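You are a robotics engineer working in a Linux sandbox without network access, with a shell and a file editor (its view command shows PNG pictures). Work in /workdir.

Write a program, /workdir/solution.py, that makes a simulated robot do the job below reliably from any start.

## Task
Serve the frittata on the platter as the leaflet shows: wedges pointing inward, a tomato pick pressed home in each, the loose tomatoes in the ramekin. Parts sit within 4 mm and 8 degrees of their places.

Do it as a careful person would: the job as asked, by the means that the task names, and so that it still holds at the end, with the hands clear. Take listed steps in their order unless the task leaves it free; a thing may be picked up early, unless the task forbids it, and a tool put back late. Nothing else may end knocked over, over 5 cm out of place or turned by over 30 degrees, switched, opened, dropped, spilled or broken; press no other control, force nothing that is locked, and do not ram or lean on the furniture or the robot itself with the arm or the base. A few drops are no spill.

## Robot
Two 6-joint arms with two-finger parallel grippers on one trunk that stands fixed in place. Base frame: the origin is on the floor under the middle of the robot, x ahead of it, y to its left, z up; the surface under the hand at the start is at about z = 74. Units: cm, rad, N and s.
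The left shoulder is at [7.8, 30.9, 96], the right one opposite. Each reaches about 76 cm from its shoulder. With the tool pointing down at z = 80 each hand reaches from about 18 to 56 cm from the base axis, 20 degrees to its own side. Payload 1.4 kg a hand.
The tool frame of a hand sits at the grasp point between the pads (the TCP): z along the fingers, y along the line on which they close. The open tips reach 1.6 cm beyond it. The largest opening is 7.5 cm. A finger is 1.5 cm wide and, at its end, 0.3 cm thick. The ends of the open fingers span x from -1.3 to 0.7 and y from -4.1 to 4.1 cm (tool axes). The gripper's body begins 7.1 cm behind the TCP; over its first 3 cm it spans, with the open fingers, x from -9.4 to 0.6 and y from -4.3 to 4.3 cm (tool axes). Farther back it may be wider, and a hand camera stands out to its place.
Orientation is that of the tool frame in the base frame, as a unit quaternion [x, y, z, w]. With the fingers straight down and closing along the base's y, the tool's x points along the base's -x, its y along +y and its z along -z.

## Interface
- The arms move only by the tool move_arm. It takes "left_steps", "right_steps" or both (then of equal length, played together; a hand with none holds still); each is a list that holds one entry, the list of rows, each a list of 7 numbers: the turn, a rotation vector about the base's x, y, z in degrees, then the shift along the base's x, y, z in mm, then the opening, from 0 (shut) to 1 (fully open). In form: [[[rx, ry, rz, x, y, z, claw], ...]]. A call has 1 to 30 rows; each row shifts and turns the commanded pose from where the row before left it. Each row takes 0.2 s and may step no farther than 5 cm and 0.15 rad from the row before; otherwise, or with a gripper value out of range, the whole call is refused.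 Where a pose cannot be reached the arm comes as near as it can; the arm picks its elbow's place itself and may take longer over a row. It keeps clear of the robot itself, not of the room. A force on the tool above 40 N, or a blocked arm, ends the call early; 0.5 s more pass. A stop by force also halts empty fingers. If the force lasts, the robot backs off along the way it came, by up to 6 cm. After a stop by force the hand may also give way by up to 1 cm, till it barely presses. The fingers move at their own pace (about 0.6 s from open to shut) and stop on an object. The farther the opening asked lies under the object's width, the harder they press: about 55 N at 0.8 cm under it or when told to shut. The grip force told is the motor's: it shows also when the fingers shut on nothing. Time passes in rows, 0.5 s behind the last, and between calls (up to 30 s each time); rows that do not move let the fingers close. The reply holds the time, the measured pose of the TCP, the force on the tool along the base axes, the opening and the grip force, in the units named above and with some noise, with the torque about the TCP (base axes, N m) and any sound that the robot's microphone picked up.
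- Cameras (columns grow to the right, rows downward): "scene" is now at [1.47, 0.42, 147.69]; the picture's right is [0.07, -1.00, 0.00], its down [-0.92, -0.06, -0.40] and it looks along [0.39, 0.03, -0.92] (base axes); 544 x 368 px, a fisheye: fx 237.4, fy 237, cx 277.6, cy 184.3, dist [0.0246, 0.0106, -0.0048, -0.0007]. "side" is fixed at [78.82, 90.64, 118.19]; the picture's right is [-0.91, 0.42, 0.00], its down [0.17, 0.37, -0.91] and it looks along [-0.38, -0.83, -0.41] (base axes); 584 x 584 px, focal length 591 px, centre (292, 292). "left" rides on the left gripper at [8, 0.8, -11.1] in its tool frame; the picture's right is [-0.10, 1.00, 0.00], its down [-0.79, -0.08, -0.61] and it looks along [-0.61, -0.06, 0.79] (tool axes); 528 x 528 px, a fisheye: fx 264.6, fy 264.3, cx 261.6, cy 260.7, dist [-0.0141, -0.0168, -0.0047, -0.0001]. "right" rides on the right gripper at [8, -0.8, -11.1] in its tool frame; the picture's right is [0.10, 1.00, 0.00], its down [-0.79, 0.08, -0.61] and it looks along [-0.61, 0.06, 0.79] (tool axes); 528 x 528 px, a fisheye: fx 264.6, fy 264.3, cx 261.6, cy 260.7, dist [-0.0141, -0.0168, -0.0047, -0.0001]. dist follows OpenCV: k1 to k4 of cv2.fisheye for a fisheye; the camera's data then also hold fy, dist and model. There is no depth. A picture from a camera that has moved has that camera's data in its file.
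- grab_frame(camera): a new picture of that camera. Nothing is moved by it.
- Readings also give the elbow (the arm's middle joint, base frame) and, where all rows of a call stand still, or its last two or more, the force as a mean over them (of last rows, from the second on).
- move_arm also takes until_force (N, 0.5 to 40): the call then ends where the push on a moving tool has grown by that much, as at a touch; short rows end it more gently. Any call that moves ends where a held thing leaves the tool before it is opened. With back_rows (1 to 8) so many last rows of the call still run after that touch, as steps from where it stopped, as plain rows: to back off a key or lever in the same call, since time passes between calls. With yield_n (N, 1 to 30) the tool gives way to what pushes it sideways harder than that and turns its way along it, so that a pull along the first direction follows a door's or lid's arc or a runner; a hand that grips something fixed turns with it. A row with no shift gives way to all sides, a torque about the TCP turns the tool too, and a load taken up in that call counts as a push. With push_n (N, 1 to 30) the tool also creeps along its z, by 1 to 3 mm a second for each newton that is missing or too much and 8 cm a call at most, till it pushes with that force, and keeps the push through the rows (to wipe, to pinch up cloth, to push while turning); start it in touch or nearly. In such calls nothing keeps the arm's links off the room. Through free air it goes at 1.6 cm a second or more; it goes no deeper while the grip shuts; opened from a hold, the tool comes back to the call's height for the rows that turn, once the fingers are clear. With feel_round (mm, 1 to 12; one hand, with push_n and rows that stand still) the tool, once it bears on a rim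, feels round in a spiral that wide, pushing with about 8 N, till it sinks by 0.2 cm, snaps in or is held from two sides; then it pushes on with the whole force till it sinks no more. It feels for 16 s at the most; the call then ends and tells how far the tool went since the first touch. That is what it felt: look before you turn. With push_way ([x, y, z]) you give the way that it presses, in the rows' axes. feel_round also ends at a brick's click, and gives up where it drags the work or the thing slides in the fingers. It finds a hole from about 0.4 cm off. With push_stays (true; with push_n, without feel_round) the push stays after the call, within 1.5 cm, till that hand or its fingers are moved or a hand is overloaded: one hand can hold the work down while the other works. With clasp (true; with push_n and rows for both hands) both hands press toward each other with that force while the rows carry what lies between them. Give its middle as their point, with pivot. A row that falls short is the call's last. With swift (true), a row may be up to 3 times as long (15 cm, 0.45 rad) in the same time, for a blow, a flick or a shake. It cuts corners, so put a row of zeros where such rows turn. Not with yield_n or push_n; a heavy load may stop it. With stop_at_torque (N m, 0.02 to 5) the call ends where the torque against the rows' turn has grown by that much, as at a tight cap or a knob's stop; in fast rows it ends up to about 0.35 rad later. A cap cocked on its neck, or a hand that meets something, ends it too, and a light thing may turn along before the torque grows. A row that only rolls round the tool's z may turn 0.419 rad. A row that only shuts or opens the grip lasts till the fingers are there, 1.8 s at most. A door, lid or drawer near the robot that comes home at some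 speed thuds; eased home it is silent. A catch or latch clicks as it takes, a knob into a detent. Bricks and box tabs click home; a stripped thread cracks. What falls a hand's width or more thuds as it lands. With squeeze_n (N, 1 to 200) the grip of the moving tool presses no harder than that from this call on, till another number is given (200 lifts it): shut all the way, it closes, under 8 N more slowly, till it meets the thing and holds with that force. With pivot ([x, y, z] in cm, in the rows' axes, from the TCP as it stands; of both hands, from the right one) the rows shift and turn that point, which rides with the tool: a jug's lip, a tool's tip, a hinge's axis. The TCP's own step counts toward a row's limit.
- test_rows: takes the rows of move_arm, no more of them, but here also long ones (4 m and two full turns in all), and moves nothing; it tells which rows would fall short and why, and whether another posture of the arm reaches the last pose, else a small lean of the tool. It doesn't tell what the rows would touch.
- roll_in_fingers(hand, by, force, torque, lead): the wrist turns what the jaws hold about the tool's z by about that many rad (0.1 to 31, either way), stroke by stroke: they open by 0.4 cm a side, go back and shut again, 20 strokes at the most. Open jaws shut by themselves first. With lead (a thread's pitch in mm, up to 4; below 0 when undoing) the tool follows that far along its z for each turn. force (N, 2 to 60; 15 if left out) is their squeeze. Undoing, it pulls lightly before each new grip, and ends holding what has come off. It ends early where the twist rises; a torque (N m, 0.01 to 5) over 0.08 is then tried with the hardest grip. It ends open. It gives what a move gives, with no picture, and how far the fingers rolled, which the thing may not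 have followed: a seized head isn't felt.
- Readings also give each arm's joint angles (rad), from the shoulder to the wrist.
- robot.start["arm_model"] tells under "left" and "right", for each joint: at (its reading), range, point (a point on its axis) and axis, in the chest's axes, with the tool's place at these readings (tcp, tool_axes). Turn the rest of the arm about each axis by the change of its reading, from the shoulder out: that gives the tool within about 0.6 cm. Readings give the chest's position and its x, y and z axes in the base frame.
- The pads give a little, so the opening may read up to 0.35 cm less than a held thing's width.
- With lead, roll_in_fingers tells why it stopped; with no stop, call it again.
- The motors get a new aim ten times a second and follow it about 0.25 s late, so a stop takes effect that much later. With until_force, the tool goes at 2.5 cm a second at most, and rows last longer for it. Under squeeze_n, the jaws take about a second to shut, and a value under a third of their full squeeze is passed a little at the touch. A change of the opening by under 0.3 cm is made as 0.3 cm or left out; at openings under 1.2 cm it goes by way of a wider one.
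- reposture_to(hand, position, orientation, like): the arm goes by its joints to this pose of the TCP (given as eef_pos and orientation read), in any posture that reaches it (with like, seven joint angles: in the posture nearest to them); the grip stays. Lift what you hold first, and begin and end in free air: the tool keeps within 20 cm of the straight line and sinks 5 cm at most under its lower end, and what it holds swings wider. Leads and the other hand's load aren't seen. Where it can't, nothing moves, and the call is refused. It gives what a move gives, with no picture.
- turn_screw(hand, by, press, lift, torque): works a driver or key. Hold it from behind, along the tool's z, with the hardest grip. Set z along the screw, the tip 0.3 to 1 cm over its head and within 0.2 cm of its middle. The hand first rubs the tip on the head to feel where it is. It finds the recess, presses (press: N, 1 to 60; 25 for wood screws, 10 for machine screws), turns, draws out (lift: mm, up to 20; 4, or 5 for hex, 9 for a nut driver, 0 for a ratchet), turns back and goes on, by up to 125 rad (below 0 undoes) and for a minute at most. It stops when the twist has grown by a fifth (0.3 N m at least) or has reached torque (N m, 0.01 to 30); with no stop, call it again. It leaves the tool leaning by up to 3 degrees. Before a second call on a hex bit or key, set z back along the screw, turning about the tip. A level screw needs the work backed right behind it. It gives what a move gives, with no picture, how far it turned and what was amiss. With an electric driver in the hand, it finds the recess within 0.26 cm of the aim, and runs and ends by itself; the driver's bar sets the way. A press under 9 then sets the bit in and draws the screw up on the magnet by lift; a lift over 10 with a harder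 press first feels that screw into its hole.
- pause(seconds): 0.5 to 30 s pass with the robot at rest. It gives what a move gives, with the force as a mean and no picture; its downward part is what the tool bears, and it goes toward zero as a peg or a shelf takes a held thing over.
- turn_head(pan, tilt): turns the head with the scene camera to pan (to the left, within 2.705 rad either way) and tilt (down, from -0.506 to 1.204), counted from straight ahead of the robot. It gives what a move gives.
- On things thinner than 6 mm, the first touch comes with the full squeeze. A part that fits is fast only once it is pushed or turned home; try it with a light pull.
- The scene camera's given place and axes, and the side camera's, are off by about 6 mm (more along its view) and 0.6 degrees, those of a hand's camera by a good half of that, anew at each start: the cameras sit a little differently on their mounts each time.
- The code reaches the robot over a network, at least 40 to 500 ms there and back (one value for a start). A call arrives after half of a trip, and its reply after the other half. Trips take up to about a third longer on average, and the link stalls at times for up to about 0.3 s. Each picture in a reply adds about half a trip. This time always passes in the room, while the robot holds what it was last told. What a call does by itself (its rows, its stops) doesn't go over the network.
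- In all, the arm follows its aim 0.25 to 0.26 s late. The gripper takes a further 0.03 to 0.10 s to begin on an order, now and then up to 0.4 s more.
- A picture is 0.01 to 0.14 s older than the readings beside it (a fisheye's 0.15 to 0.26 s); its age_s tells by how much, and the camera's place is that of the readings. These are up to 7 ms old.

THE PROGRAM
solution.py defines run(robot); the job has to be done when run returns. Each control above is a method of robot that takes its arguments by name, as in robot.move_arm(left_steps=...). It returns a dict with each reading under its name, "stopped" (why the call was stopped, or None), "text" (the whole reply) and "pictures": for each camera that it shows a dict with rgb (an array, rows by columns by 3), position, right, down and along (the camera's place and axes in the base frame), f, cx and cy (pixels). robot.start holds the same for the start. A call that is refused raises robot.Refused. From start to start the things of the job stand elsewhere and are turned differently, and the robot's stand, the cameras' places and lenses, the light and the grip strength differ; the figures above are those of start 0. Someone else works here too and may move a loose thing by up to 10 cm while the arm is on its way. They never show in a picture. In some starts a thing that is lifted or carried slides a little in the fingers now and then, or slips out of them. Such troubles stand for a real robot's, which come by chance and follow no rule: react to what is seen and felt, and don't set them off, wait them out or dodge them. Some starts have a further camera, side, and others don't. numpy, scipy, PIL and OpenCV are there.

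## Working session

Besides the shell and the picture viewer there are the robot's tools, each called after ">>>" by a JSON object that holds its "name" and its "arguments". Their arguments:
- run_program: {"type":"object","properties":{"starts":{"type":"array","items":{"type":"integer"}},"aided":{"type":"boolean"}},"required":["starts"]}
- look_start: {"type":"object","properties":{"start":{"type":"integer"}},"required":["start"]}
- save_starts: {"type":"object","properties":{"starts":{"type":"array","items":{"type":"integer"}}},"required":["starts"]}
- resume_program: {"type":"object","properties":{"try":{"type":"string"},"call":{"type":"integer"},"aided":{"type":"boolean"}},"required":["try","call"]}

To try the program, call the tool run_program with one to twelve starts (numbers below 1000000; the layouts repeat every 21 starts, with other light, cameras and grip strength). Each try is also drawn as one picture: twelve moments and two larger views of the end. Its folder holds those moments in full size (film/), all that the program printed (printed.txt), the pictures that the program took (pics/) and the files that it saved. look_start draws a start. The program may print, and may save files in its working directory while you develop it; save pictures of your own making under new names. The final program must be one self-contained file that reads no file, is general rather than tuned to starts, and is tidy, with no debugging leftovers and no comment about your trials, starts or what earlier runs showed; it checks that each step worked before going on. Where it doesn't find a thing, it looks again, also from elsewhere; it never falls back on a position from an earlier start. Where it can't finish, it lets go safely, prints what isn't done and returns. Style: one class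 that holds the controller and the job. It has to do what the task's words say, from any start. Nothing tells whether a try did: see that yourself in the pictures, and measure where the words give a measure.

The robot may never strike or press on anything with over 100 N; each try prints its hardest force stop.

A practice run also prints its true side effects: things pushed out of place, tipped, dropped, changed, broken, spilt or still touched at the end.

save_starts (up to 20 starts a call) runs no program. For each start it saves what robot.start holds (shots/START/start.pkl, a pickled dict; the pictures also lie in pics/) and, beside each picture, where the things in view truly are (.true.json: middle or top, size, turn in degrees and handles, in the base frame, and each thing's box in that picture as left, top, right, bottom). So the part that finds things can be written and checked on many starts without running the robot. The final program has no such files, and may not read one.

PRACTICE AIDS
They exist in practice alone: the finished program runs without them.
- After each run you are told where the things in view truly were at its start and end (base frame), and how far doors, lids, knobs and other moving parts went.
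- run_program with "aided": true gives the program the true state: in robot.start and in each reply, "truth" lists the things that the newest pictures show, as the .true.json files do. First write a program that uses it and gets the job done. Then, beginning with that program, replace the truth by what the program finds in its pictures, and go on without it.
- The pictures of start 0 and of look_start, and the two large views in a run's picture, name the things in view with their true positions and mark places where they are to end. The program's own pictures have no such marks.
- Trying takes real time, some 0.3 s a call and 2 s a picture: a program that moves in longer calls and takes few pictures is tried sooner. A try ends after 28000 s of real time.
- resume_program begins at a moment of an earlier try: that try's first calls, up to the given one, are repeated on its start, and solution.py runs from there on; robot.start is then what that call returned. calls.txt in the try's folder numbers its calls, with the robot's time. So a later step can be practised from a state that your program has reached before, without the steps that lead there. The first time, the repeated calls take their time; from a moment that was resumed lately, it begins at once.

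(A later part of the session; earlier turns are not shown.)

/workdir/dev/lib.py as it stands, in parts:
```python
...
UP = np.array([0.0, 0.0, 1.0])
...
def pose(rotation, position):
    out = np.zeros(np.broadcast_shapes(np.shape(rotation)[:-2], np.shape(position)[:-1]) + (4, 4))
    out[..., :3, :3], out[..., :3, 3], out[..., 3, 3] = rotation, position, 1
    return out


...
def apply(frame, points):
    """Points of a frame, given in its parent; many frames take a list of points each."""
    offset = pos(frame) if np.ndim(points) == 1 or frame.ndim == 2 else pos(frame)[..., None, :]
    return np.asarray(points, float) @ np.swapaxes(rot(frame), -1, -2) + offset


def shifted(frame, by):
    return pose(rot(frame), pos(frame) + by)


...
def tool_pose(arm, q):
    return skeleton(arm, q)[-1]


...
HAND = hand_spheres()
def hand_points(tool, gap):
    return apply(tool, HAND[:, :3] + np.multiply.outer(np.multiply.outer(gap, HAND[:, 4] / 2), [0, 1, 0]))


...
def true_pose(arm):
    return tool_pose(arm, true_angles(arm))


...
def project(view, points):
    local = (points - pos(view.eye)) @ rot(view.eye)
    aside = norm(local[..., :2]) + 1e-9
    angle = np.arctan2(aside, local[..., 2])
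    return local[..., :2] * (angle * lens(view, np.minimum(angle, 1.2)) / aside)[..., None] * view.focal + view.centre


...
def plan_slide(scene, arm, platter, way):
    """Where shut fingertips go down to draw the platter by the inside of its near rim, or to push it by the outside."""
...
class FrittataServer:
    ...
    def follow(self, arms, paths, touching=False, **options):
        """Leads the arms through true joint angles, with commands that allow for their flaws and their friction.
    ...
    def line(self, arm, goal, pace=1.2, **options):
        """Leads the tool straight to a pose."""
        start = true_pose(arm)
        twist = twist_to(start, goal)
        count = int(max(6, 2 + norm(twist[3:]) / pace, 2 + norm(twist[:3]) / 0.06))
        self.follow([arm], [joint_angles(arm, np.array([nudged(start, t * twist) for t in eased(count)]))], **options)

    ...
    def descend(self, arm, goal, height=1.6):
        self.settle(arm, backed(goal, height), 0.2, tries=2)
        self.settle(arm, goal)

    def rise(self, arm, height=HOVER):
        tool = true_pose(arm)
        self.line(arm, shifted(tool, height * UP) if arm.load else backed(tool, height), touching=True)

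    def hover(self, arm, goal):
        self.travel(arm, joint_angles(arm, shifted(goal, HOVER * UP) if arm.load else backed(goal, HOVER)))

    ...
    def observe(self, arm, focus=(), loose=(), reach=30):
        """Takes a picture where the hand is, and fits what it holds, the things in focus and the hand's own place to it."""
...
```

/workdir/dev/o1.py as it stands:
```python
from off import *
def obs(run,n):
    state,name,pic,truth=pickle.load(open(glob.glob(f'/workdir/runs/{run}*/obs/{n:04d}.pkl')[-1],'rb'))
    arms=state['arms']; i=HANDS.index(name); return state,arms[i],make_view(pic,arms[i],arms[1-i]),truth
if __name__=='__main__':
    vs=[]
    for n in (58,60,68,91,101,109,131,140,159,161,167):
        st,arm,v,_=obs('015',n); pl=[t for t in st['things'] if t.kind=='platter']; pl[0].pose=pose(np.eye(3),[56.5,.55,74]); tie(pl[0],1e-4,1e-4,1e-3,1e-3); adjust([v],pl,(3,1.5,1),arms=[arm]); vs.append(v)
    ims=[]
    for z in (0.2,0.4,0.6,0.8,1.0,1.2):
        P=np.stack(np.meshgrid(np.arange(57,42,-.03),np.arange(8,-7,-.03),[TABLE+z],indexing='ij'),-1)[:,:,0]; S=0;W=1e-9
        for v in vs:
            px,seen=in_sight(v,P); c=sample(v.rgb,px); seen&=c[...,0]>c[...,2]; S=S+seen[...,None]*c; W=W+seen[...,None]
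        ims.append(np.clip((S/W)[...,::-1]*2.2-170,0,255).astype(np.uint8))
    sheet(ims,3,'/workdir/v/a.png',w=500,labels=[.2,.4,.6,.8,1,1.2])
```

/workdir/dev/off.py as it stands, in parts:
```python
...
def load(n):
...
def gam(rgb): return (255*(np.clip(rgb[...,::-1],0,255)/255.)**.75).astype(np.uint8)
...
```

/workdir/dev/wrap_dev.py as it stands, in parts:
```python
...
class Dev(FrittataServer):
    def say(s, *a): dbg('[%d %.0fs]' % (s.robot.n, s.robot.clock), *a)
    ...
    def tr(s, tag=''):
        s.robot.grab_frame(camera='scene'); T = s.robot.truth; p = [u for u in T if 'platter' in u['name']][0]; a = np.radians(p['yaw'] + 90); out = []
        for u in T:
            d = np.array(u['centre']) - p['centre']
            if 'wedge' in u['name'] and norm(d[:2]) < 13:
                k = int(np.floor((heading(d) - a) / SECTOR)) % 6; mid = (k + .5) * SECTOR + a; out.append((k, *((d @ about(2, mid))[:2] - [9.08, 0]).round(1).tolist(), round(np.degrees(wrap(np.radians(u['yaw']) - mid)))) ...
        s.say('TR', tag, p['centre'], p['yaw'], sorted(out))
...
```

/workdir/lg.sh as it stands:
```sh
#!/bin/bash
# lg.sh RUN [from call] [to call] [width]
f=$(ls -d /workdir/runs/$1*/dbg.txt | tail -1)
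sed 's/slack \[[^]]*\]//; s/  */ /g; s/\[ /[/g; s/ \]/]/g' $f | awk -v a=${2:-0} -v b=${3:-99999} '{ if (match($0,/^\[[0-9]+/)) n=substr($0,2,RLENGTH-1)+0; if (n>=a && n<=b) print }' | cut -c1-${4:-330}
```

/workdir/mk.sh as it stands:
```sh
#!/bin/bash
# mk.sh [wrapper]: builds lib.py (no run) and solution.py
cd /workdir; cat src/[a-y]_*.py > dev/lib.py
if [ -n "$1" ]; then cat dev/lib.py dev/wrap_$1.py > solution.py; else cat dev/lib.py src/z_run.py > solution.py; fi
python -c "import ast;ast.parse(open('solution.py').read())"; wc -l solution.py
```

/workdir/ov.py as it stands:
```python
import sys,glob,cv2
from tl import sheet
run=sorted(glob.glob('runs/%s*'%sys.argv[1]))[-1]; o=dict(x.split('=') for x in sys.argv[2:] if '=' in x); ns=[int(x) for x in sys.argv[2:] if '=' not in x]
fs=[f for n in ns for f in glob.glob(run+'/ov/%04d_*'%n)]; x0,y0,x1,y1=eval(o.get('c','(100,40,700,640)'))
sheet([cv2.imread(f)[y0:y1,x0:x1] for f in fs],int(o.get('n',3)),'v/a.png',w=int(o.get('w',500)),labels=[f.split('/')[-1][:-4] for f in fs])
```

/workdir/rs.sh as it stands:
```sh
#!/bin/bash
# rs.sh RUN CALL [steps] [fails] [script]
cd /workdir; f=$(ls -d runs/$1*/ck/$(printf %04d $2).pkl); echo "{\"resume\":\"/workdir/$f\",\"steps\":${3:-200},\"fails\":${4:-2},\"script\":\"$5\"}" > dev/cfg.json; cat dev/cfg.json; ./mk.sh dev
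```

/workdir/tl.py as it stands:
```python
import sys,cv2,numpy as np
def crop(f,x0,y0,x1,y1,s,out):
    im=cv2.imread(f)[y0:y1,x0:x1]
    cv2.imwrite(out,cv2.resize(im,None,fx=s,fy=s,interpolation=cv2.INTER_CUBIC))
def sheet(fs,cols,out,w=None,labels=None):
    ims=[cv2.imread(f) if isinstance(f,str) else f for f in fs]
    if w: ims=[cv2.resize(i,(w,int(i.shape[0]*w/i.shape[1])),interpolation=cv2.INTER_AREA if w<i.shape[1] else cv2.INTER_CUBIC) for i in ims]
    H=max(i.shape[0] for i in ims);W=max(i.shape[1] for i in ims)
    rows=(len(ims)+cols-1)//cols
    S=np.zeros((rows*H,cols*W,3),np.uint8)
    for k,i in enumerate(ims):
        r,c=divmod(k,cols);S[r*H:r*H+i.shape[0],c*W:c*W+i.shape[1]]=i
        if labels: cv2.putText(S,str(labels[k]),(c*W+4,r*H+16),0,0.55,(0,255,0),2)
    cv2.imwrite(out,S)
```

```bash
cd /workdir/dev; python - <<'E'
from off import *
import glob
def recs(run):
    f=open(glob.glob(f'/workdir/runs/{run}*/follow.pkl')[0],'rb'); out=[]
    while True:
        try: out.append(pickle.load(f))
        except EOFError: return out
n,d=pickle.load(open('/workdir/runs/026_start8/ck/0048.pkl','rb')); R=d['right']
for r in recs('026_start8'):
    if 67<=r['n']<=84: print(r['n'],r['rows'],apply(tool_pose(R,r['t0']),[.25,0,1.6]),apply(tool_pose(R,r['goal']),[.25,0,1.6]),apply(tool_pose(R,r['t1']),[.25,0,1.6]),r['F'])
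E
cd ..; python ov.py 026_start8 67 75 n=2 w=640; ls runs/026_start8/pics | head -3
```

```text
67 6 [44.54 -0.98 79.53] [44.52 -1.02 76.65] [44.51 -0.82 76.75] [0.5, 0.8, 0.3]
68 6 [44.51 -0.82 76.75] [44.54 -0.99 76.75] [44.52 -0.96 76.78] [2.4, 2.7, 0.1]
69 6 [44.52 -0.96 76.78] [44.52 -1.02 75.05] [44.36 -1.12 74.76] [-4.3, -2.5, -1.4]
70 6 [44.36 -1.12 74.76] [44.49 -1.01 75.06] [44.45 -1.   74.94] [1.9, 1.7, -0.3]
71 21 [44.45 -1.   74.94] [39.01 -1.64 74.94] [39.24 -1.75 74.99] [1.0, 2.6, -1.8]
72 6 [39.24 -1.75 74.99] [40.03 -1.66 75.14] [40.05 -1.66 75.29] [-1.5, -1.4, -0.7]
73 6 [40.05 -1.66 75.29] [40.01 -1.69 79.79] [40.09 -1.68 79.77] [0.3, -0.2, -0.7]
75 33 [40.35 -1.59 79.8 ] [44.51 -0.88 79.55] [44.49 -0.85 79.62] [-3.4, -2.0, -0.6]
78 6 [44.42 -0.79 79.55] [44.28 -0.7  76.66] [44.34 -0.72 76.77] [-1.6, -0.6, -0.6]
79 6 [44.34 -0.72 76.77] [44.28 -0.7  75.06] [44.35 -0.69 75.23] [-4.8, -3.2, 0.5]
80 22 [44.35 -0.69 75.23] [38.88 -1.26 75.23] [38.87 -1.25 75.16] [-1.9, -1.4, -1.4]
81 6 [38.87 -1.25 75.16] [39.66 -1.17 75.31] [39.65 -1.17 75.34] [1.1, 1.2, -0.1]
82 6 [39.65 -1.17 75.34] [39.63 -1.19 79.84] [39.59 -1.22 79.81] [1.8, 0.3, -1.1]
84 34 [39.66 -1.1  79.83] [44.3  -1.   79.55] [44.29 -1.13 79.58] [-0.2, -0.6, -0.4]
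000_left.json
000_left.png
000_right.json
```

View /workdir/v/a.png

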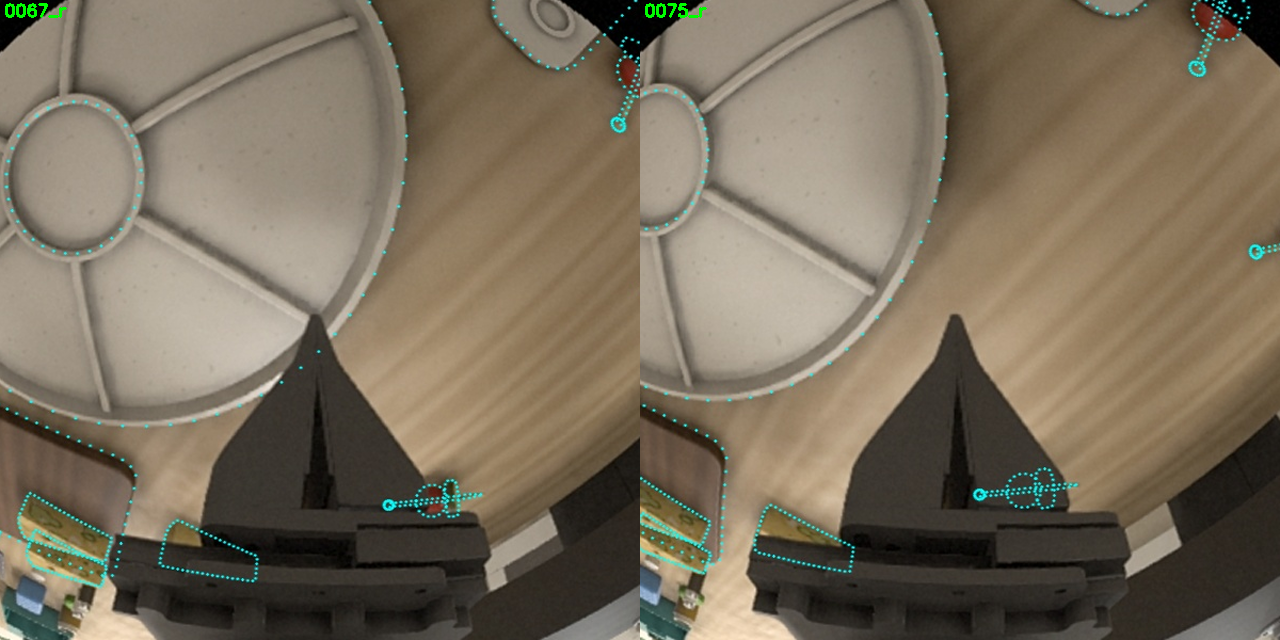

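```bash
cd /workdir/dev; cat ../ov.py; python - <<'E'
from o1 import *
ims=[]
for run,n in (('026_start8',67),('026_start8',50),('026_start8',65)):
    st,arm,v,_=obs(run,n); print(arm.gap, arm.flaws[18:24])
    im=cv2.resize(gam(v.rgb),None,fx=3,fy=3,interpolation=cv2.INTER_CUBIC)
    for p in project(v,hand_points(v.tool,arm.gap)[HAND[:,4]!=0]): cv2.circle(im,tuple(np.int32(p*3)),2,(0,255,0),-1)
    for p in project(v,apply(v.tool,[[0,0,0]])): cv2.circle(im,tuple(np.int32(p*3)),4,(0,0,255),-1)
    ims.append(im[550:1150,490:1090])
cv2.imwrite('/workdir/v/a.png',np.hstack(ims))
E
```

```text
import sys,glob,cv2
from tl import sheet
run=sorted(glob.glob('runs/%s*'%sys.argv[1]))[-1]; o=dict(x.split('=') for x in sys.argv[2:] if '=' in x); ns=[int(x) for x in sys.argv[2:] if '=' not in x]
fs=[f for n in ns for f in glob.glob(run+'/ov/%04d_*'%n)]; x0,y0,x1,y1=eval(o.get('c','(100,40,700,640)'))
sheet([cv2.imread(f)[y0:y1,x0:x1] for f in fs],int(o.get('n',3)),'v/a.png',w=int(o.get('w',500)),labels=[f.split('/')[-1][:-4] for f in fs])
0.0 [-0.    0.    0.   -0.14  0.22 -0.12]
4.0 [-0.    0.    0.   -0.14  0.22 -0.12]
4.04 [-0.    0.    0.   -0.14  0.22 -0.12]
```

View /workdir/v/a.png

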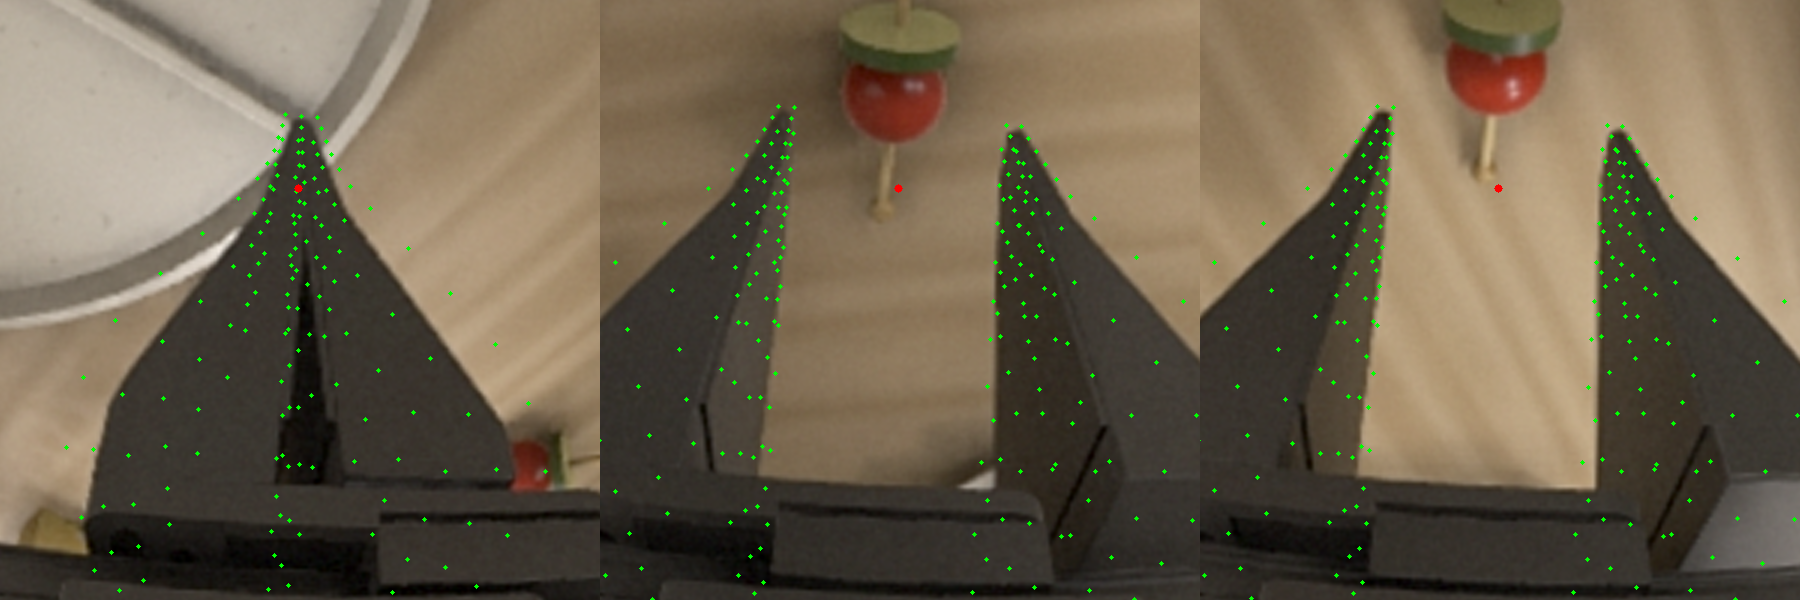

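```bash
cd /workdir; cat > dev/s8.py <<'E'
TIP=[.25,0,1.6]
for depth in (None,0.8,1.8):
    way=np.array([-2.5,0,0]); arm=s.right; sl=plan_slide(s.scene,arm,s.platter,way); arm.claw=0.
    s.hover(arm,sl.start); s.observe(arm,[s.platter],[s.platter]); s.descend(arm,sl.start); st=true_pose(arm)
    if depth is None:
        for d in np.arange(.3,2.5,.3):
            s.line(arm,shifted(st,-d*UP),touching=True); s.say('probe',apply(st,TIP)[2]-d,apply(true_pose(arm),TIP),s.reply['right_ft_force'])
    else:
        s.line(arm,shifted(st,-depth*UP),touching=True)
        for d in np.arange(.5,3.6,.5):
            s.line(arm,shifted(st,[-d,0,-depth]),touching=True); s.say('draw',apply(st,TIP)[0]-d,apply(true_pose(arm),TIP),s.reply['right_ft_force'])
    s.rise(arm); s.tr(); s.platter.pose=pose(np.eye(3),np.array([u['centre'] for u in s.robot.truth if 'platter' in u['name']][0])+[.1,.3,-.8])
E
./rs.sh 026_start8 48 200 2 /workdir/dev/s8.py
```

```text
{"resume":"/workdir/runs/026_start8/ck/0048.pkl","steps":200,"fails":2,"script":"/workdir/dev/s8.py"}
2057 solution.py
```

>>> {"name": "resume_program", "arguments": {"try": "026_start8", "call": 48, "aided": true}}

```text
start 8: the program ran to its end; ended at 247 s after 47 calls; force stops 0; side effects: none; picture: runs/027_start8/film.png
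truly, at the start (base frame, cm): serving platter middle [56.5, 1.0, 74.8], turned -90.0 degrees; salad ramekin middle [64.9, -22.4, 75.7], turned -86.0 degrees; salad tomato middle [39.2, -34.0, 75.2], turned 94.0 degrees; salad tomato middle [39.2, -44.2, 75.2], turned 157.0 degrees; salad tomato middle [67.8, -33.1, 75.2], turned -81.0 degrees; salad tomato middle [51.1, -45.5, 75.2], turned 84.0 degrees; frittata wedge middle [48.0, 38.1, 76.5], turned 9.0 degrees; frittata wedge middle [49.3, 30.2, 76.5], turned 9.0 degrees; frittata wedge middle [36.4, 25.4, 75.3], turned 8.0 degrees; frittata wedge middle [61.9, 45.6, 75.7], turned -172.0 degrees; frittata wedge middle [66.2, 37.0, 76.5], turned -152.0 degrees; frittata wedge middle [64.1, 25.8, 76.5], turned -44.0 degrees; tomato pick middle [47.6, -26.8, 75.2], turned -47.0 degrees; tomato pick middle [54.7, -38.4, 75.2], turned -2.0 degrees; tomato pick middle [32.6, -36.8, 75.2], turned -25.0 degrees; tomato pick middle [31.4, -5.6, 75.2], turned -14.0 degrees
truly, at the end (base frame, cm): serving platter middle [56.5, 1.0, 74.8], turned -90.0 degrees; salad ramekin middle [64.9, -22.4, 75.7], turned -86.0 degrees; salad tomato middle [39.2, -34.0, 75.2], turned 94.0 degrees; salad tomato middle [39.2, -44.2, 75.2], turned 157.0 degrees; salad tomato middle [51.1, -45.5, 75.2], turned 84.0 degrees; frittata wedge middle [48.0, 38.1, 76.5], turned 9.0 degrees; frittata wedge middle [49.3, 30.2, 76.5], turned 9.0 degrees; frittata wedge middle [36.4, 25.4, 75.3], turned 8.0 degrees; frittata wedge middle [61.9, 45.6, 75.7], turned -172.0 degrees; frittata wedge middle [66.2, 37.0, 76.5], turned -152.0 degrees; frittata wedge middle [64.1, 25.8, 76.5], turned -44.0 degrees; tomato pick middle [47.6, -26.8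, 75.2], turned -47.0 degrees; tomato pick middle [54.7, -38.4, 75.2], turned -2.0 degrees; tomato pick middle [32.6, -36.8, 75.2], turned -25.0 degrees; tomato pick middle [31.4, -5.6, 75.2], turned -14.0 degrees; tomato pick middle [39.0, -20.2, 75.2], turned -158.0 degrees
calls 95 [0, 0, 0] 0 real 102
```

```bash
cd /workdir; ./lg.sh 027 | grep "probe\|draw\|TR\|Trace\|Error"
```

```text
[55 144s] probe 74.95214678426376 [44.32 0.48 75.22] [-3.6, -2.6, -1.1]
[56 146s] probe 74.65214678426376 [44.35 0.49 75.19] [0.4, -0.5, 1.8]
[57 149s] probe 74.35214678426375 [44.35 0.5 75.17] [0.8, -0.4, 2.1]
[58 152s] probe 74.05214678426375 [44.35 0.49 75.14] [-4.8, -4.0, 2.6]
[59 155s] probe 73.75214678426376 [44.37 0.49 75.13] [-4.0, -3.4, 3.5]
[60 157s] probe 73.45214678426376 [44.36 0.51 75.12] [-4.5, -3.6, 3.8]
[61 160s] probe 73.15214678426376 [44.36 0.52 75.1] [-2.2, -1.8, 5.3]
[62 163s] probe 72.85214678426375 [44.35 0.52 75.08] [-3.9, -2.9, 6.4]
[64 166s] TR [56.5, 1.0, 74.8] -90.0 []
[72 191s] draw 43.900332231773895 [44.36 -0.14 74.76] [3.0, 1.9, 0.6]
[73 194s] draw 43.400332231773895 [43.94 -0.12 74.77] [-1.4, -2.1, 0.6]
[74 196s] draw 42.900332231773895 [43.48 -0.07 74.76] [3.7, 0.3, 0.3]
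[75 199s] draw 42.400332231773895 [43. -0.13 74.79] [2.4, 0.8, 0.7]
[76 202s] draw 41.900332231773895 [42.89 0. 74.82] [1.3, -0.2, -0.2]
[77 204s] draw 41.400332231773895 [42.74 -0.01 75.06] [1.7, -1.4, 1.8]
[78 207s] draw 40.900332231773895 [42.6 0.08 75.22] [3.9, 0.7, 0.5]
[80 210s] TR [56.5, 1.0, 74.8] -90.0 []
[87 227s] draw 43.78003560752958 [44.15 -0.18 74.61] [4.2, 1.9, 3.8]
[88 230s] draw 43.28003560752958 [44.13 -0.13 74.62] [2.5, -0.6, 3.7]
[89 233s] draw 42.78003560752958 [44.1 -0.1 74.62] [2.8, -0.4, 4.5]
[90 236s] draw 42.28003560752958 [43.41 0.39 74.62] [0.1, 0.1, 2.4]
[91 238s] draw 41.78003560752958 [43.37 0.46 74.64] [6.6, 3.6, 4.0]
[92 241s] draw 41.28003560752958 [42.88 0.37 74.64] [-0.4, -2.4, 1.4]
[93 244s] draw 40.78003560752958 [42.89 0.4 74.65] [5.6, 1.8, 3.0]
[95 246s] TR [56.5, 1.0, 74.8] -90.0 []
```

```bash
cd /workdir && ls && ls src dev && wc -l src/* && cat src/a_geometry.py
```

```text
dev
lg.sh
mk.sh
ov.py
pics
rs.sh
runs
sh.py
shots
solution.py
src
src_bak1
src_bak2
start0
sub.py
tl.py
v
dev:
M0.pkl
__pycache__
a1.py
b1.py
b2.py
base0.py
cal_005_start0.pkl
cal_005_start2.pkl
cfg.json
f1.py
f2.py
f3.py
fl0.pkl
fl1.pkl
fl10.pkl
fl2.pkl
fl3.pkl
fl4.pkl
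fl5.pkl
fl6.pkl
fl7.pkl
fl8.pkl
fl9.pkl
fls.py
fo.py
fo2.py
g1.py
g2.py
g3.py
g4.py
geo.py
h0.npy
h1.npy
h10.npy
h11.npy
h12.npy
h13.npy
h14.npy
h15.npy
h16.npy
h17.npy
h18.npy
h19.npy
h2.npy
h3.npy
h4.npy
h5.npy
h6.npy
h7.npy
h8.npy
h9.npy
kin.py
leaf1.npy
leaf2.npy
lib.py
m1.pkl
m1.py
m2.py
o1.py
o2.py
o3.py
o4.py
o5.py
o6.py
occ28.npy
occ9.npy
off.py
p1.py
p10.py
p11.py
p12.py
p2.py
p3.py
p4.py
p5.py
p6.py
p7.py
p8.py
p9.py
r1.py
r2.py
s1.py
s2.py
s3.py
s4.py
s5.py
s6.py
s7.py
s8.py
sv.py
t1.py
t2.py
t3.py
t4.py
t5.py
t6.py
t7.py
t8.py
t9.py
truecam.py
vis0.py
vis1.py
w0.pkl
w1.pkl
w10.pkl
w11.pkl
w12.pkl
w13.pkl
w14.pkl
w15.pkl
w16.pkl
w17.pkl
w18.pkl
w19.pkl
w2.pkl
w3.pkl
w4.pkl
w5.pkl
w6.pkl
w7.pkl
w8.pkl
w9.pkl
wrap_dev.py
wrap_survey.py
wt.py

src:
a_geometry.py
b_views.py
b_wfind.py
c_room.py
d_plan.py
e_motion.py
f_look.py
g_handle.py
h_job.py
   415 src/a_geometry.py
   251 src/b_views.py
   247 src/b_wfind.py
    88 src/c_room.py
   326 src/d_plan.py
   196 src/e_motion.py
   110 src/f_look.py
   155 src/g_handle.py
   165 src/h_job.py
  1953 total
"""Serves the frittata as the leaflet shows it.

The hands' cameras survey the table, and the same pictures calibrate the arms. The far side of the
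platter is out of reach, so a hand draws it nearer first. The ramekin, the tomatoes, the wedges and
the picks then go onto it in the leaflet's order, and at the end it is eased back to its place.
Lengths are in cm, angles in rad, forces in N; a pose is a 4 x 4 matrix in the base frame.
"""
import itertools
import re
from collections import Counter
from types import SimpleNamespace as Record

import cv2
import numpy as np
from scipy import ndimage
from scipy.spatial import ConvexHull
from scipy.spatial.transform import Rotation

HANDS = ("left", "right")
TABLE = 74.0
UP = np.array([0.0, 0.0, 1.0])
DOWNWARD = np.diag([-1.0, 1.0, -1.0])
SECTOR = np.pi / 3
deg = np.radians


# ---------------------------------------------------------------- geometry

def norm(v):
    return np.linalg.norm(v, axis=-1)


def unit(v):
    return np.asarray(v, float) / (norm(v)[..., None] + 1e-12)


def wrap(angle, period=2 * np.pi):
    return (angle + period / 2) % period - period / 2


def heading(v):
    return np.arctan2(v[..., 1], v[..., 0])


def polar(angle):
    return np.stack([np.cos(angle), np.sin(angle), np.zeros_like(angle)], -1)


def about(axis, angle):
    """Rotation matrices about one of the coordinate axes."""
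    out = np.zeros(np.shape(angle) + (3, 3))
    i, j = (axis + 1) % 3, (axis + 2) % 3
    out[..., axis, axis] = 1
    out[..., i, i] = out[..., j, j] = np.cos(angle)
    out[..., j, i] = np.sin(angle)
    out[..., i, j] = -np.sin(angle)
    return out


def turn(vector):
    return Rotation.from_rotvec(vector).as_matrix()


def turn_between(a, b):
    """The least rotation that takes direction a to direction b."""
    return turn(unit(np.cross(a, b)) * np.arccos(np.clip(unit(a) @ unit(b), -1, 1)))


def pose(rotation, position):
    out = np.zeros(np.broadcast_shapes(np.shape(rotation)[:-2], np.shape(position)[:-1]) + (4, 4))
    out[..., :3, :3], out[..., :3, 3], out[..., 3, 3] = rotation, position, 1
    return out


def rot(frame):
    return frame[..., :3, :3]


def pos(frame):
    return frame[..., :3, 3]


def inverse(frame):
    back = np.swapaxes(rot(frame), -1, -2)
    return pose(back, -(back @ frame[..., :3, 3:])[..., 0])


def apply(frame, points):
    """Points of a frame, given in its parent; many frames take a list of points each."""
    offset = pos(frame) if np.ndim(points) == 1 or frame.ndim == 2 else pos(frame)[..., None, :]
    return np.asarray(points, float) @ np.swapaxes(rot(frame), -1, -2) + offset


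def shifted(frame, by):
    return pose(rot(frame), pos(frame) + by)


def nudged(frame, twist):
    """The frame turned about its origin by twist[:3] and shifted by twist[3:]."""
    return pose(turn(twist[:3]) @ rot(frame), pos(frame) + twist[3:])


def twist_to(a, b):
    return np.r_[Rotation.from_matrix(rot(b) @ rot(a).T).as_rotvec(), pos(b) - pos(a)]


def placed(rotation, local, point):
    """Poses with these rotations that bring their own point `local` to `point`."""
    return pose(rotation, point - (rotation @ np.asarray(local, float)[..., None])[..., 0])


def grid(*axes):
    return [a.ravel() for a in np.meshgrid(*axes, indexing="ij")]


def tool_rotation(yaw, bank, tilt):
    """Fingers down; tilt leans them away from the camera, bank lifts one finger over the other."""
    return about(2, yaw) @ about(0, bank) @ about(1, -np.asarray(tilt)) @ DOWNWARD


def backed(tool, height):
    """The tool drawn back between its fingers' faces, as steeply as can be."""
    closing = tool[..., :3, 1]
    return shifted(tool, height * unit(UP - closing * closing[..., 2:]))


def eased(count):
    t = np.arange(1, count + 1) / count
    return 1 - (1 - t) ** 2 * (1 + 2 * t)


def steady(count):
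    steps = np.minimum(np.arange(1, count + 1), np.arange(count, 0, -1)).clip(0, 8)
    return np.cumsum(steps) / steps.sum()


# ---------------------------------------------------------------- arms

STIFFNESS = np.array([80.0, 80.0, 80.0, 10.0, 10.0, 10.0])
FULL_GAP = 7.5
# How an arm departs from its readings: joint offsets, sag per N m, play, the camera's seat, the base's place.
FLAW_MEAN = np.r_[0, -5, -3, -10, 0, 0, 0, 0.85, -0.15, 6, 0, 7, -2, [0] * 14] / 1e3
FLAW_SPREAD = np.r_[8, 8, 8, 35, 30, 30, 0.1, 0.5, 0.6, 3, 8, 5, 1, [0.4] * 5, [5] * 3, [300] * 3, [3000] * 3] / 1e3
# How far a joint trails its command, in mrad: constant, friction, load, friction under load.
LAG_MEAN = np.array([[0, 8, 0, 0], [-2, 10.5, -0.4, 2.4], [-3, 11, 0, 1.5], [0, 19, 0, 3], [0, 19, 0, 0], [0, 16, 0, 0]])
LAG_SPREAD = np.array([2, 3, 0.3, 0.4] * 6)
# At rest only the turntable keeps some of its drive, which holds it to one side of its play.
REST_DRIVE = np.array([0.35, 0, 0, 0, 0, 0])
# How well the commanded pose is known after the robot has set it to the measured one, in (mm, mrad) squared.
OFFSET_DOUBT = np.diag([2.0, 2, 2, 6, 6, 6]) ** 2
# By how much a joint misses a small step, as it sticks and slips.
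JITTER = np.array([1.2, 4, 5, 4, 3, 3]) / 1e3


def read_arm(start, hand):
    """The arm's dimensions and limits: a turntable, three parallel joints, a side joint and a roll."""
    model, used = start["arm_model"][hand], [0, 1, 3, 4, 5, 6]
    chest = np.round(start["chest position"], 1)
    point, axis, at = (np.array(model[key], float)[used] for key in ("point", "axis", "at"))
    point += chest
    tool, outward = np.array(model["tool_axes"]).T, np.cross(axis[1], UP)
    sign = np.sign([axis[0, 2], 1, 1, 1, axis[4] @ outward, -axis[5] @ tool[:, 2]])
    forearm = point[3] - point[2]
    bend = at[1] + at[2] - np.arctan2(forearm @ outward, forearm[2])
    zero = np.array([0, 0, bend, -bend, np.pi / 2, 0])
    reach = np.linalg.lstsq(np.c_[axis[4], -axis[5]], point[5] - point[4], rcond=None)[0][0]
    wrist = point[4] + reach * axis[4]
    limits = (np.array(model["range"])[used] - zero[:, None]) * sign[:, None]
    arm = Record(name=hand, base=np.r_[point[0, :2], point[1, 2]], flaws=FLAW_MEAN, slack=np.zeros(6),
                 low=limits.min(1), high=limits.max(1),
                 links=[(point[1] - point[0]) @ outward, norm(point[2] - point[1]), norm(forearm), norm(wrist - point[3])],
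                 tcp=(np.array(model["tcp"]) + chest - wrist) @ tool)
    # Whatever the flaws are, together they leave the fingertips within millimetres of their reading at the start.
    q = (at - zero) * sign
    lever = 100 * jacobian(arm, q)[:3]
    drift = np.hstack([lever, lever * joint_loads(arm, q), np.zeros((3, 12)), np.eye(3)])
    arm.flaws = arm.flaw_mean = np.r_[FLAW_MEAN[:24], -drift @ FLAW_MEAN]
    arm.flaw_hold = np.diag(FLAW_SPREAD ** -2) + drift.T @ drift / 0.3 ** 2
    return arm


def skeleton(arm, q):
    """Shoulder, elbow, end of the forearm, wrist and the tool's pose."""
    outward, pitch = polar(q[..., 0]), np.cumsum(q[..., 1:4], -1)
    joints = [arm.base + arm.flaws[24:] + arm.links[0] * outward]
    for i in range(3):
        along = np.sin(pitch[..., i, None]) * outward + np.cos(pitch[..., i, None]) * UP
        joints.append(joints[-1] + arm.links[i + 1] * along)
    rotation = (about(2, q[..., 0]) @ about(1, pitch[..., 2] - np.pi) @ about(0, q[..., 4])
                @ about(2, q[..., 5]) @ DOWNWARD)
    return (*joints, pose(rotation, joints[-1] + rotation @ arm.tcp))


def tool_pose(arm, q):
    return skeleton(arm, q)[-1]


def joint_angles(arm, tool):
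    wrist = pos(tool) - rot(tool) @ arm.tcp - arm.base - arm.flaws[24:]
    yaw = heading(wrist)
    m = about(2, -yaw) @ rot(tool) @ DOWNWARD
    pitch = np.arctan2(m[..., 0, 2], m[..., 2, 2]) + np.pi
    offset, upper, fore, link = arm.links
    x = norm(wrist[..., :2]) - offset - link * np.sin(pitch)
    z = wrist[..., 2] - link * np.cos(pitch)
    elbow = np.arccos(np.clip((x * x + z * z - upper ** 2 - fore ** 2) / (2 * upper * fore), -1, 1))
    shoulder = np.arctan2(x, z) - np.arctan2(fore * np.sin(elbow), upper + fore * np.cos(elbow))
    return np.stack([yaw, shoulder, elbow, pitch - shoulder - elbow, -np.arcsin(np.clip(m[..., 1, 2], -1, 1)),
                     np.arctan2(m[..., 1, 0], m[..., 1, 1])], -1)


def read_angles(arm, tool):
    """The joint angles that belong to a pose as the robot reports it."""
    return joint_angles(arm, shifted(tool, arm.flaws[24:]))


def joint_room(arm, q):
    """How far the joints are from their stops and the elbow from being stretched; below 0 is too near."""
    return np.minimum(np.minimum(q - arm.low, arm.high - q).min(-1) - 0.09, q[..., 2] - 0.28)


def joint_loads(arm, q):
    """The torque of gravity on each joint, in N m."""
    shoulder, elbow, end, wrist, tool = skeleton(arm, q)
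    centres = np.array([(shoulder + elbow) / 2, (elbow + end) / 2, (end + wrist) / 2, wrist + rot(tool) @ [0.3, 0, 5.5]])
    weights = np.outer([1.3, 1.0, 0.45, 0.9], -0.0981 * UP)
    across = polar(q[0] + np.pi / 2)
    side = about(2, q[0]) @ about(1, q[1:4].sum() - np.pi)[:, 0]
    hinges = [(shoulder, across, 0), (elbow, across, 1), (end, across, 2), (wrist, side, 3), (wrist, -tool[:3, 2], 3)]
    return np.array([0] + [np.cross(centres[i:] - at, weights[i:]).sum(0) @ axis for at, axis, i in hinges])


def joint_flaws(flaws, loads, way):
    """True joint angles less their readings."""
    return flaws[:6] + flaws[6:12] * loads + flaws[12:18] * way


def jacobian(arm, q, point=(0, 0, 0)):
    """Per joint: the shift of a point of the tool in m, then the tool's turn in its own axes."""
    here, there = tool_pose(arm, q), tool_pose(arm, q + 1e-4 * np.eye(6))
    shift = (apply(there, point) - apply(here, point)) / 100
    return np.hstack([shift, Rotation.from_matrix(rot(here).T @ rot(there)).as_rotvec()]).T * 1e4


def trim(arm, q, goal, point):
    """A small step toward a pose, judged at a point of the tool, by only those joints that are worth their jitter."""
    tool, weights = tool_pose(arm, q), np.array([1, 1, 0.5, 3, 3, 3])
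    lack = weights * np.r_[apply(goal, point) - apply(tool, point), twist_to(tool, goal)[:3] @ rot(tool)]
    levers = (weights * [100, 100, 100, 1, 1, 1])[:, None] * jacobian(arm, q, point)
    choices = np.array(list(itertools.product((0, 1), repeat=6)))
    steps = np.linalg.pinv(levers * choices[:, None]) @ lack
    return steps[np.argmin(norm(lack - steps @ levers.T) ** 2 + choices @ (norm(levers.T) * JITTER) ** 2 + norm(steps) ** 2)]


def lag_terms(arm, q, way):
    """What the trailing of the joints is linear in: their friction, and an offset of the commanded pose."""
    loads, terms = joint_loads(arm, q), np.zeros((6, 30))
    for j in range(6):
        terms[j, 4 * j:4 * j + 4] = 1, way[j], loads[j], way[j] * abs(loads[j])
    jac = jacobian(arm, q)
    terms[:, 24:] = np.linalg.solve(jac.T @ jac + 1e-4 * np.eye(6), jac.T)
    return terms


def command_for(arm, reading, drive):
    """The command under which the joints stand at a reading, driven by these shares of their friction."""
    return reading + lag_terms(arm, reading, drive) @ arm.lag / 1e3


# ---------------------------------------------------------------- shapes

def ring(radius, z, count=32):
    return radius * polar(np.arange(count) * 2 * np.pi / count) + z * UP


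def convex(points, tint=None, radius=None, hollow=False):
    """A convex part; one with a tint is looked for in pictures, one with a radius is a ball."""
    points = np.asarray(points, float)
    middle = points.mean(0)
    return Record(points=points, tint=tint, radius=radius, hollow=hollow, middle=middle, size=norm(points - middle).max(),
                  planes=np.unique(ConvexHull(points).equations.round(4), axis=0))


def ball(radius, tint=None, at=0.0):
    rings = [ring(radius * np.cos(a), radius * np.sin(a), 10) for a in deg([-75, -45, -15, 15, 45, 75])]
    return convex(at + np.vstack(rings), tint, radius)


def prism(corners, bottom, top, tint=None):
    return convex([[x, y, z] for z in (bottom, top) for x, y in corners], tint)


def dish(low_radius, bottom, high_radius, top, tint, count):
    return convex(np.vstack([ring(low_radius, bottom, count), ring(high_radius, top, count)]), tint, hollow=True)


def slab(length, width, height, corner, tint):
    arcs = [(np.sign(np.cos(a)) * (length / 2 - corner) + corner * np.cos(a), np.sign(np.sin(a)) * (width / 2 - corner) + corner * np.sin(a))
            for a in deg(np.add.outer([0, 90, 180, 270], [1, 30, 60, 89]).ravel())]
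    return prism(arcs, 0, height, tint)


def pick_parts(at):
    """A tomato, the green slice under it, the stick and its knob."""
    return [ball(1.18, "red", at), convex(at + np.vstack([ring(1.33, -1.82), ring(1.33, -1.28)]), "green"),
            convex(at + np.vstack([ring(0.14, 3.3, 6), ring(0.14, -2.9, 6), PICK_TIP])), ball(0.35, None, at + 3.37 * UP)]


RIM = 14.71
FLOOR = 0.8
WEDGE_PLACE = 9.08
WEDGE_OUTLINE = ([(x, side * y) for x, y in ((-4.35, 0.06), (-4.15, 0.25), (3.85, 2.5)) for side in (1, -1)]
                 + [(9.5 * np.cos(a) - 5.1, 9.5 * np.sin(a)) for a in deg(np.linspace(-14.4, 14.4, 7))])
HOLE = np.array([1.35, 0.0, 1.3])
PICK_TIP = np.array([0.0, 0.0, -3.85])
PICK_SEAT = HOLE + 1.85 * UP
SHAPES = {
    "platter": [dish(13.87, 0.2, RIM, 1.66, "white", 120), dish(3.72, FLOOR, 3.72, 1.3, None, 32)],
    "board": [slab(23.6, 22.6, 1.2, 2.0, "brown")],
    "holder": [slab(8.8, 15.0, 2.5, 0.6, "brown")],
    "tray": [slab(4.8, 21.8, 0.6, 1.6, "white")],
    "ramekin": [dish(3.48, 0.07, 4.31, 3.35, "blue", 48)],
    "tomato": [ball(1.18, "red")],
    "wedge": [prism(WEDGE_OUTLINE, -1.23, 1.26, "egg")],
    "pick": pick_parts(0.0),
}
PIERCED_WEDGE = SHAPES["wedge"] + pick_parts(PICK_SEAT)
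# Hollow things as lines in their section (radius, height, radius, height, half thickness).
SECTIONS = {"platter": [(0, 0.4, 13.5, 0.4, 0.35), (13.8, 0.3, 14.35, 1.2, 0.38), (3.88, 0.4, 3.88, 1.0, 0.2)],
            "ramekin": [(0, 0.2, 3.2, 0.2, 0.2), (3.2, 0.2, 4.1, 3.2, 0.2)]}

# A finger from its tip backward: z, front edge, back edge, thickness.
FINGER = np.array([[1.6, 0.55, 0.0, 0.3], [0.9, 0.62, -0.7, 0.38], [0.0, 0.7, -1.7, 0.5], [-0.8, 0.75, -2.55, 0.7],
                   [-2.0, 0.8, -3.9, 1.25], [-3.5, 0.9, -5.5, 1.95], [-5.0, 1.0, -8.5, 2.6], [-6.5, 1.0, -9.0, 2.6]])
FINGER_PARTS = [(side, convex([[x, side * y, z] for z, front, back, thick in rows for x in (front, back) for y in (0, thick)]))
                for side in (1, -1) for rows in (FINGER[:4], FINGER[3:6], FINGER[5:] * [1, 1, 0.6, 1])]
FINGER_EDGES = np.array([[np.interp(-z, -FINGER[:, 0], FINGER[:, i]), 0, z] for i in (1, 2) for z in np.arange(1.6, -2.5, -0.1)])
PALM_PARTS = [prism([(-9.4, -4.5), (-9.4, 4.5), (0.9, 4.5), (0.9, -4.5)], -10, -6.5), prism(ring(3.2, 0, 12)[:, :2] - [4.4, 0], -20, -8)]


def hand_spheres():
    """The hand as rows of x, y, z, radius, and the side to which each one moves as the fingers open."""
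    rows = []
    for z in np.r_[1.6:-1:-0.5, -1.5:-7:-1.0]:
        front, back, thick = (np.interp(-z, -FINGER[:, 0], FINGER[:, i]) for i in (1, 2, 3))
        for x in np.linspace(back, front, 2 + int((front - back) / (0.8 if z > -1 else 1.5))):
            rows += [(x, side * y, z, 0 if z > -1 else 0.15, side) for side in (1, -1) for y in (0, thick)]
    rows += [(x, y, z, 1.2, 0) for x, y, z in zip(*grid(np.linspace(-8.4, -0.2, 6), np.linspace(-3.5, 3.5, 5), [-7.4, -9.3]))]
    rows += [(-4.4, 0, z, 3.6, 0) for z in (-11.5, -14, -16.5)] + [(x, 0, -12, 1.2, 0) for x in (0, 2, 4, 6)]
    return np.array(rows + [(8.9, y, -12, 1.7, 0) for y in (-0.8, 0.8)])


HAND = hand_spheres()


def hand_points(tool, gap):
    return apply(tool, HAND[:, :3] + np.multiply.outer(np.multiply.outer(gap, HAND[:, 4] / 2), [0, 1, 0]))


def true_angles(arm, reading=None, way=None):
    reading, way = (arm.reading, arm.way) if reading is None else (reading, way)
    return reading + joint_flaws(arm.flaws, joint_loads(arm, reading), way) + arm.slack


def true_pose(arm):
    return tool_pose(arm, true_angles(arm))


def hand_parts(tool, gap):
    fingers = [(part, tool @ pose(np.eye(3), [0, side * gap / 2, 0])) for side, part in FINGER_PARTS]
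    return fingers + [(part, tool) for part in PALM_PARTS]


def link_spheres(arm, q):
    """Centres and radii of spheres that fill the arm's links."""
    shoulder, elbow, end, wrist, _ = skeleton(arm, q)
    spans = [(shoulder, elbow, (0.4, 0.6, 0.8, 1.0), 5.0), (elbow, end, (0.2, 0.4, 0.6, 0.8), 4.8), (end, wrist, (0, 0.6), 4.2)]
    return (np.stack([a + t * (b - a) for a, b, steps, _ in spans for t in steps], -2),
            np.array([radius for _, _, steps, radius in spans for _ in steps]))


def arm_spheres(arm, q):
    """A coarse hull of a whole arm, to keep the two arms apart."""
    links, radii = link_spheres(arm, q)
    hand = [[-4.4, 0, -14], [-4.2, 0, -7], [-1, 0, -1], [7, 0, -12]]
    return np.concatenate([links, apply(tool_pose(arm, q), hand)], -2), np.r_[radii, 5, 7.5, 5, 4]


def distance_to(thing, points):
    """Signed distance from points to a thing, good up to a few cm."""
    local = apply(inverse(thing.pose), points)
    if thing.kind in SECTIONS:
        flat, out = np.c_[norm(local[:, :2]), local[:, 2]], []
        for r0, z0, r1, z1, thick in SECTIONS[thing.kind]:
            offset, span = flat - [r0, z0], np.array([r1 - r0, z1 - z0])
            out.append(norm(offset - np.outer(np.clip(offset @ span / (span @ span), 0, 1), span)) - thick)
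        if thing.kind == "platter":
            aside = flat[:, 0] * np.sin(wrap(heading(local), SECTOR))
            out.append(norm(np.c_[aside, flat[:, 0] - np.clip(flat[:, 0], 4, 14), np.maximum(flat[:, 1] - 0.95, 0)]) - 0.25)
        return np.min(out, 0)
    return np.min([norm(local - part.middle) - part.radius if part.radius
                   else (local @ part.planes[:, :3].T + part.planes[:, 3]).max(1) for part in thing.parts], 0)


def parts_of(things):
    return [(part, thing.pose) for thing in things for part in thing.parts]


def corners(thing):
    return np.vstack([part.points for part in thing.parts])


def pierced(thing):
    return len(thing.parts) == len(PIERCED_WEDGE)
```

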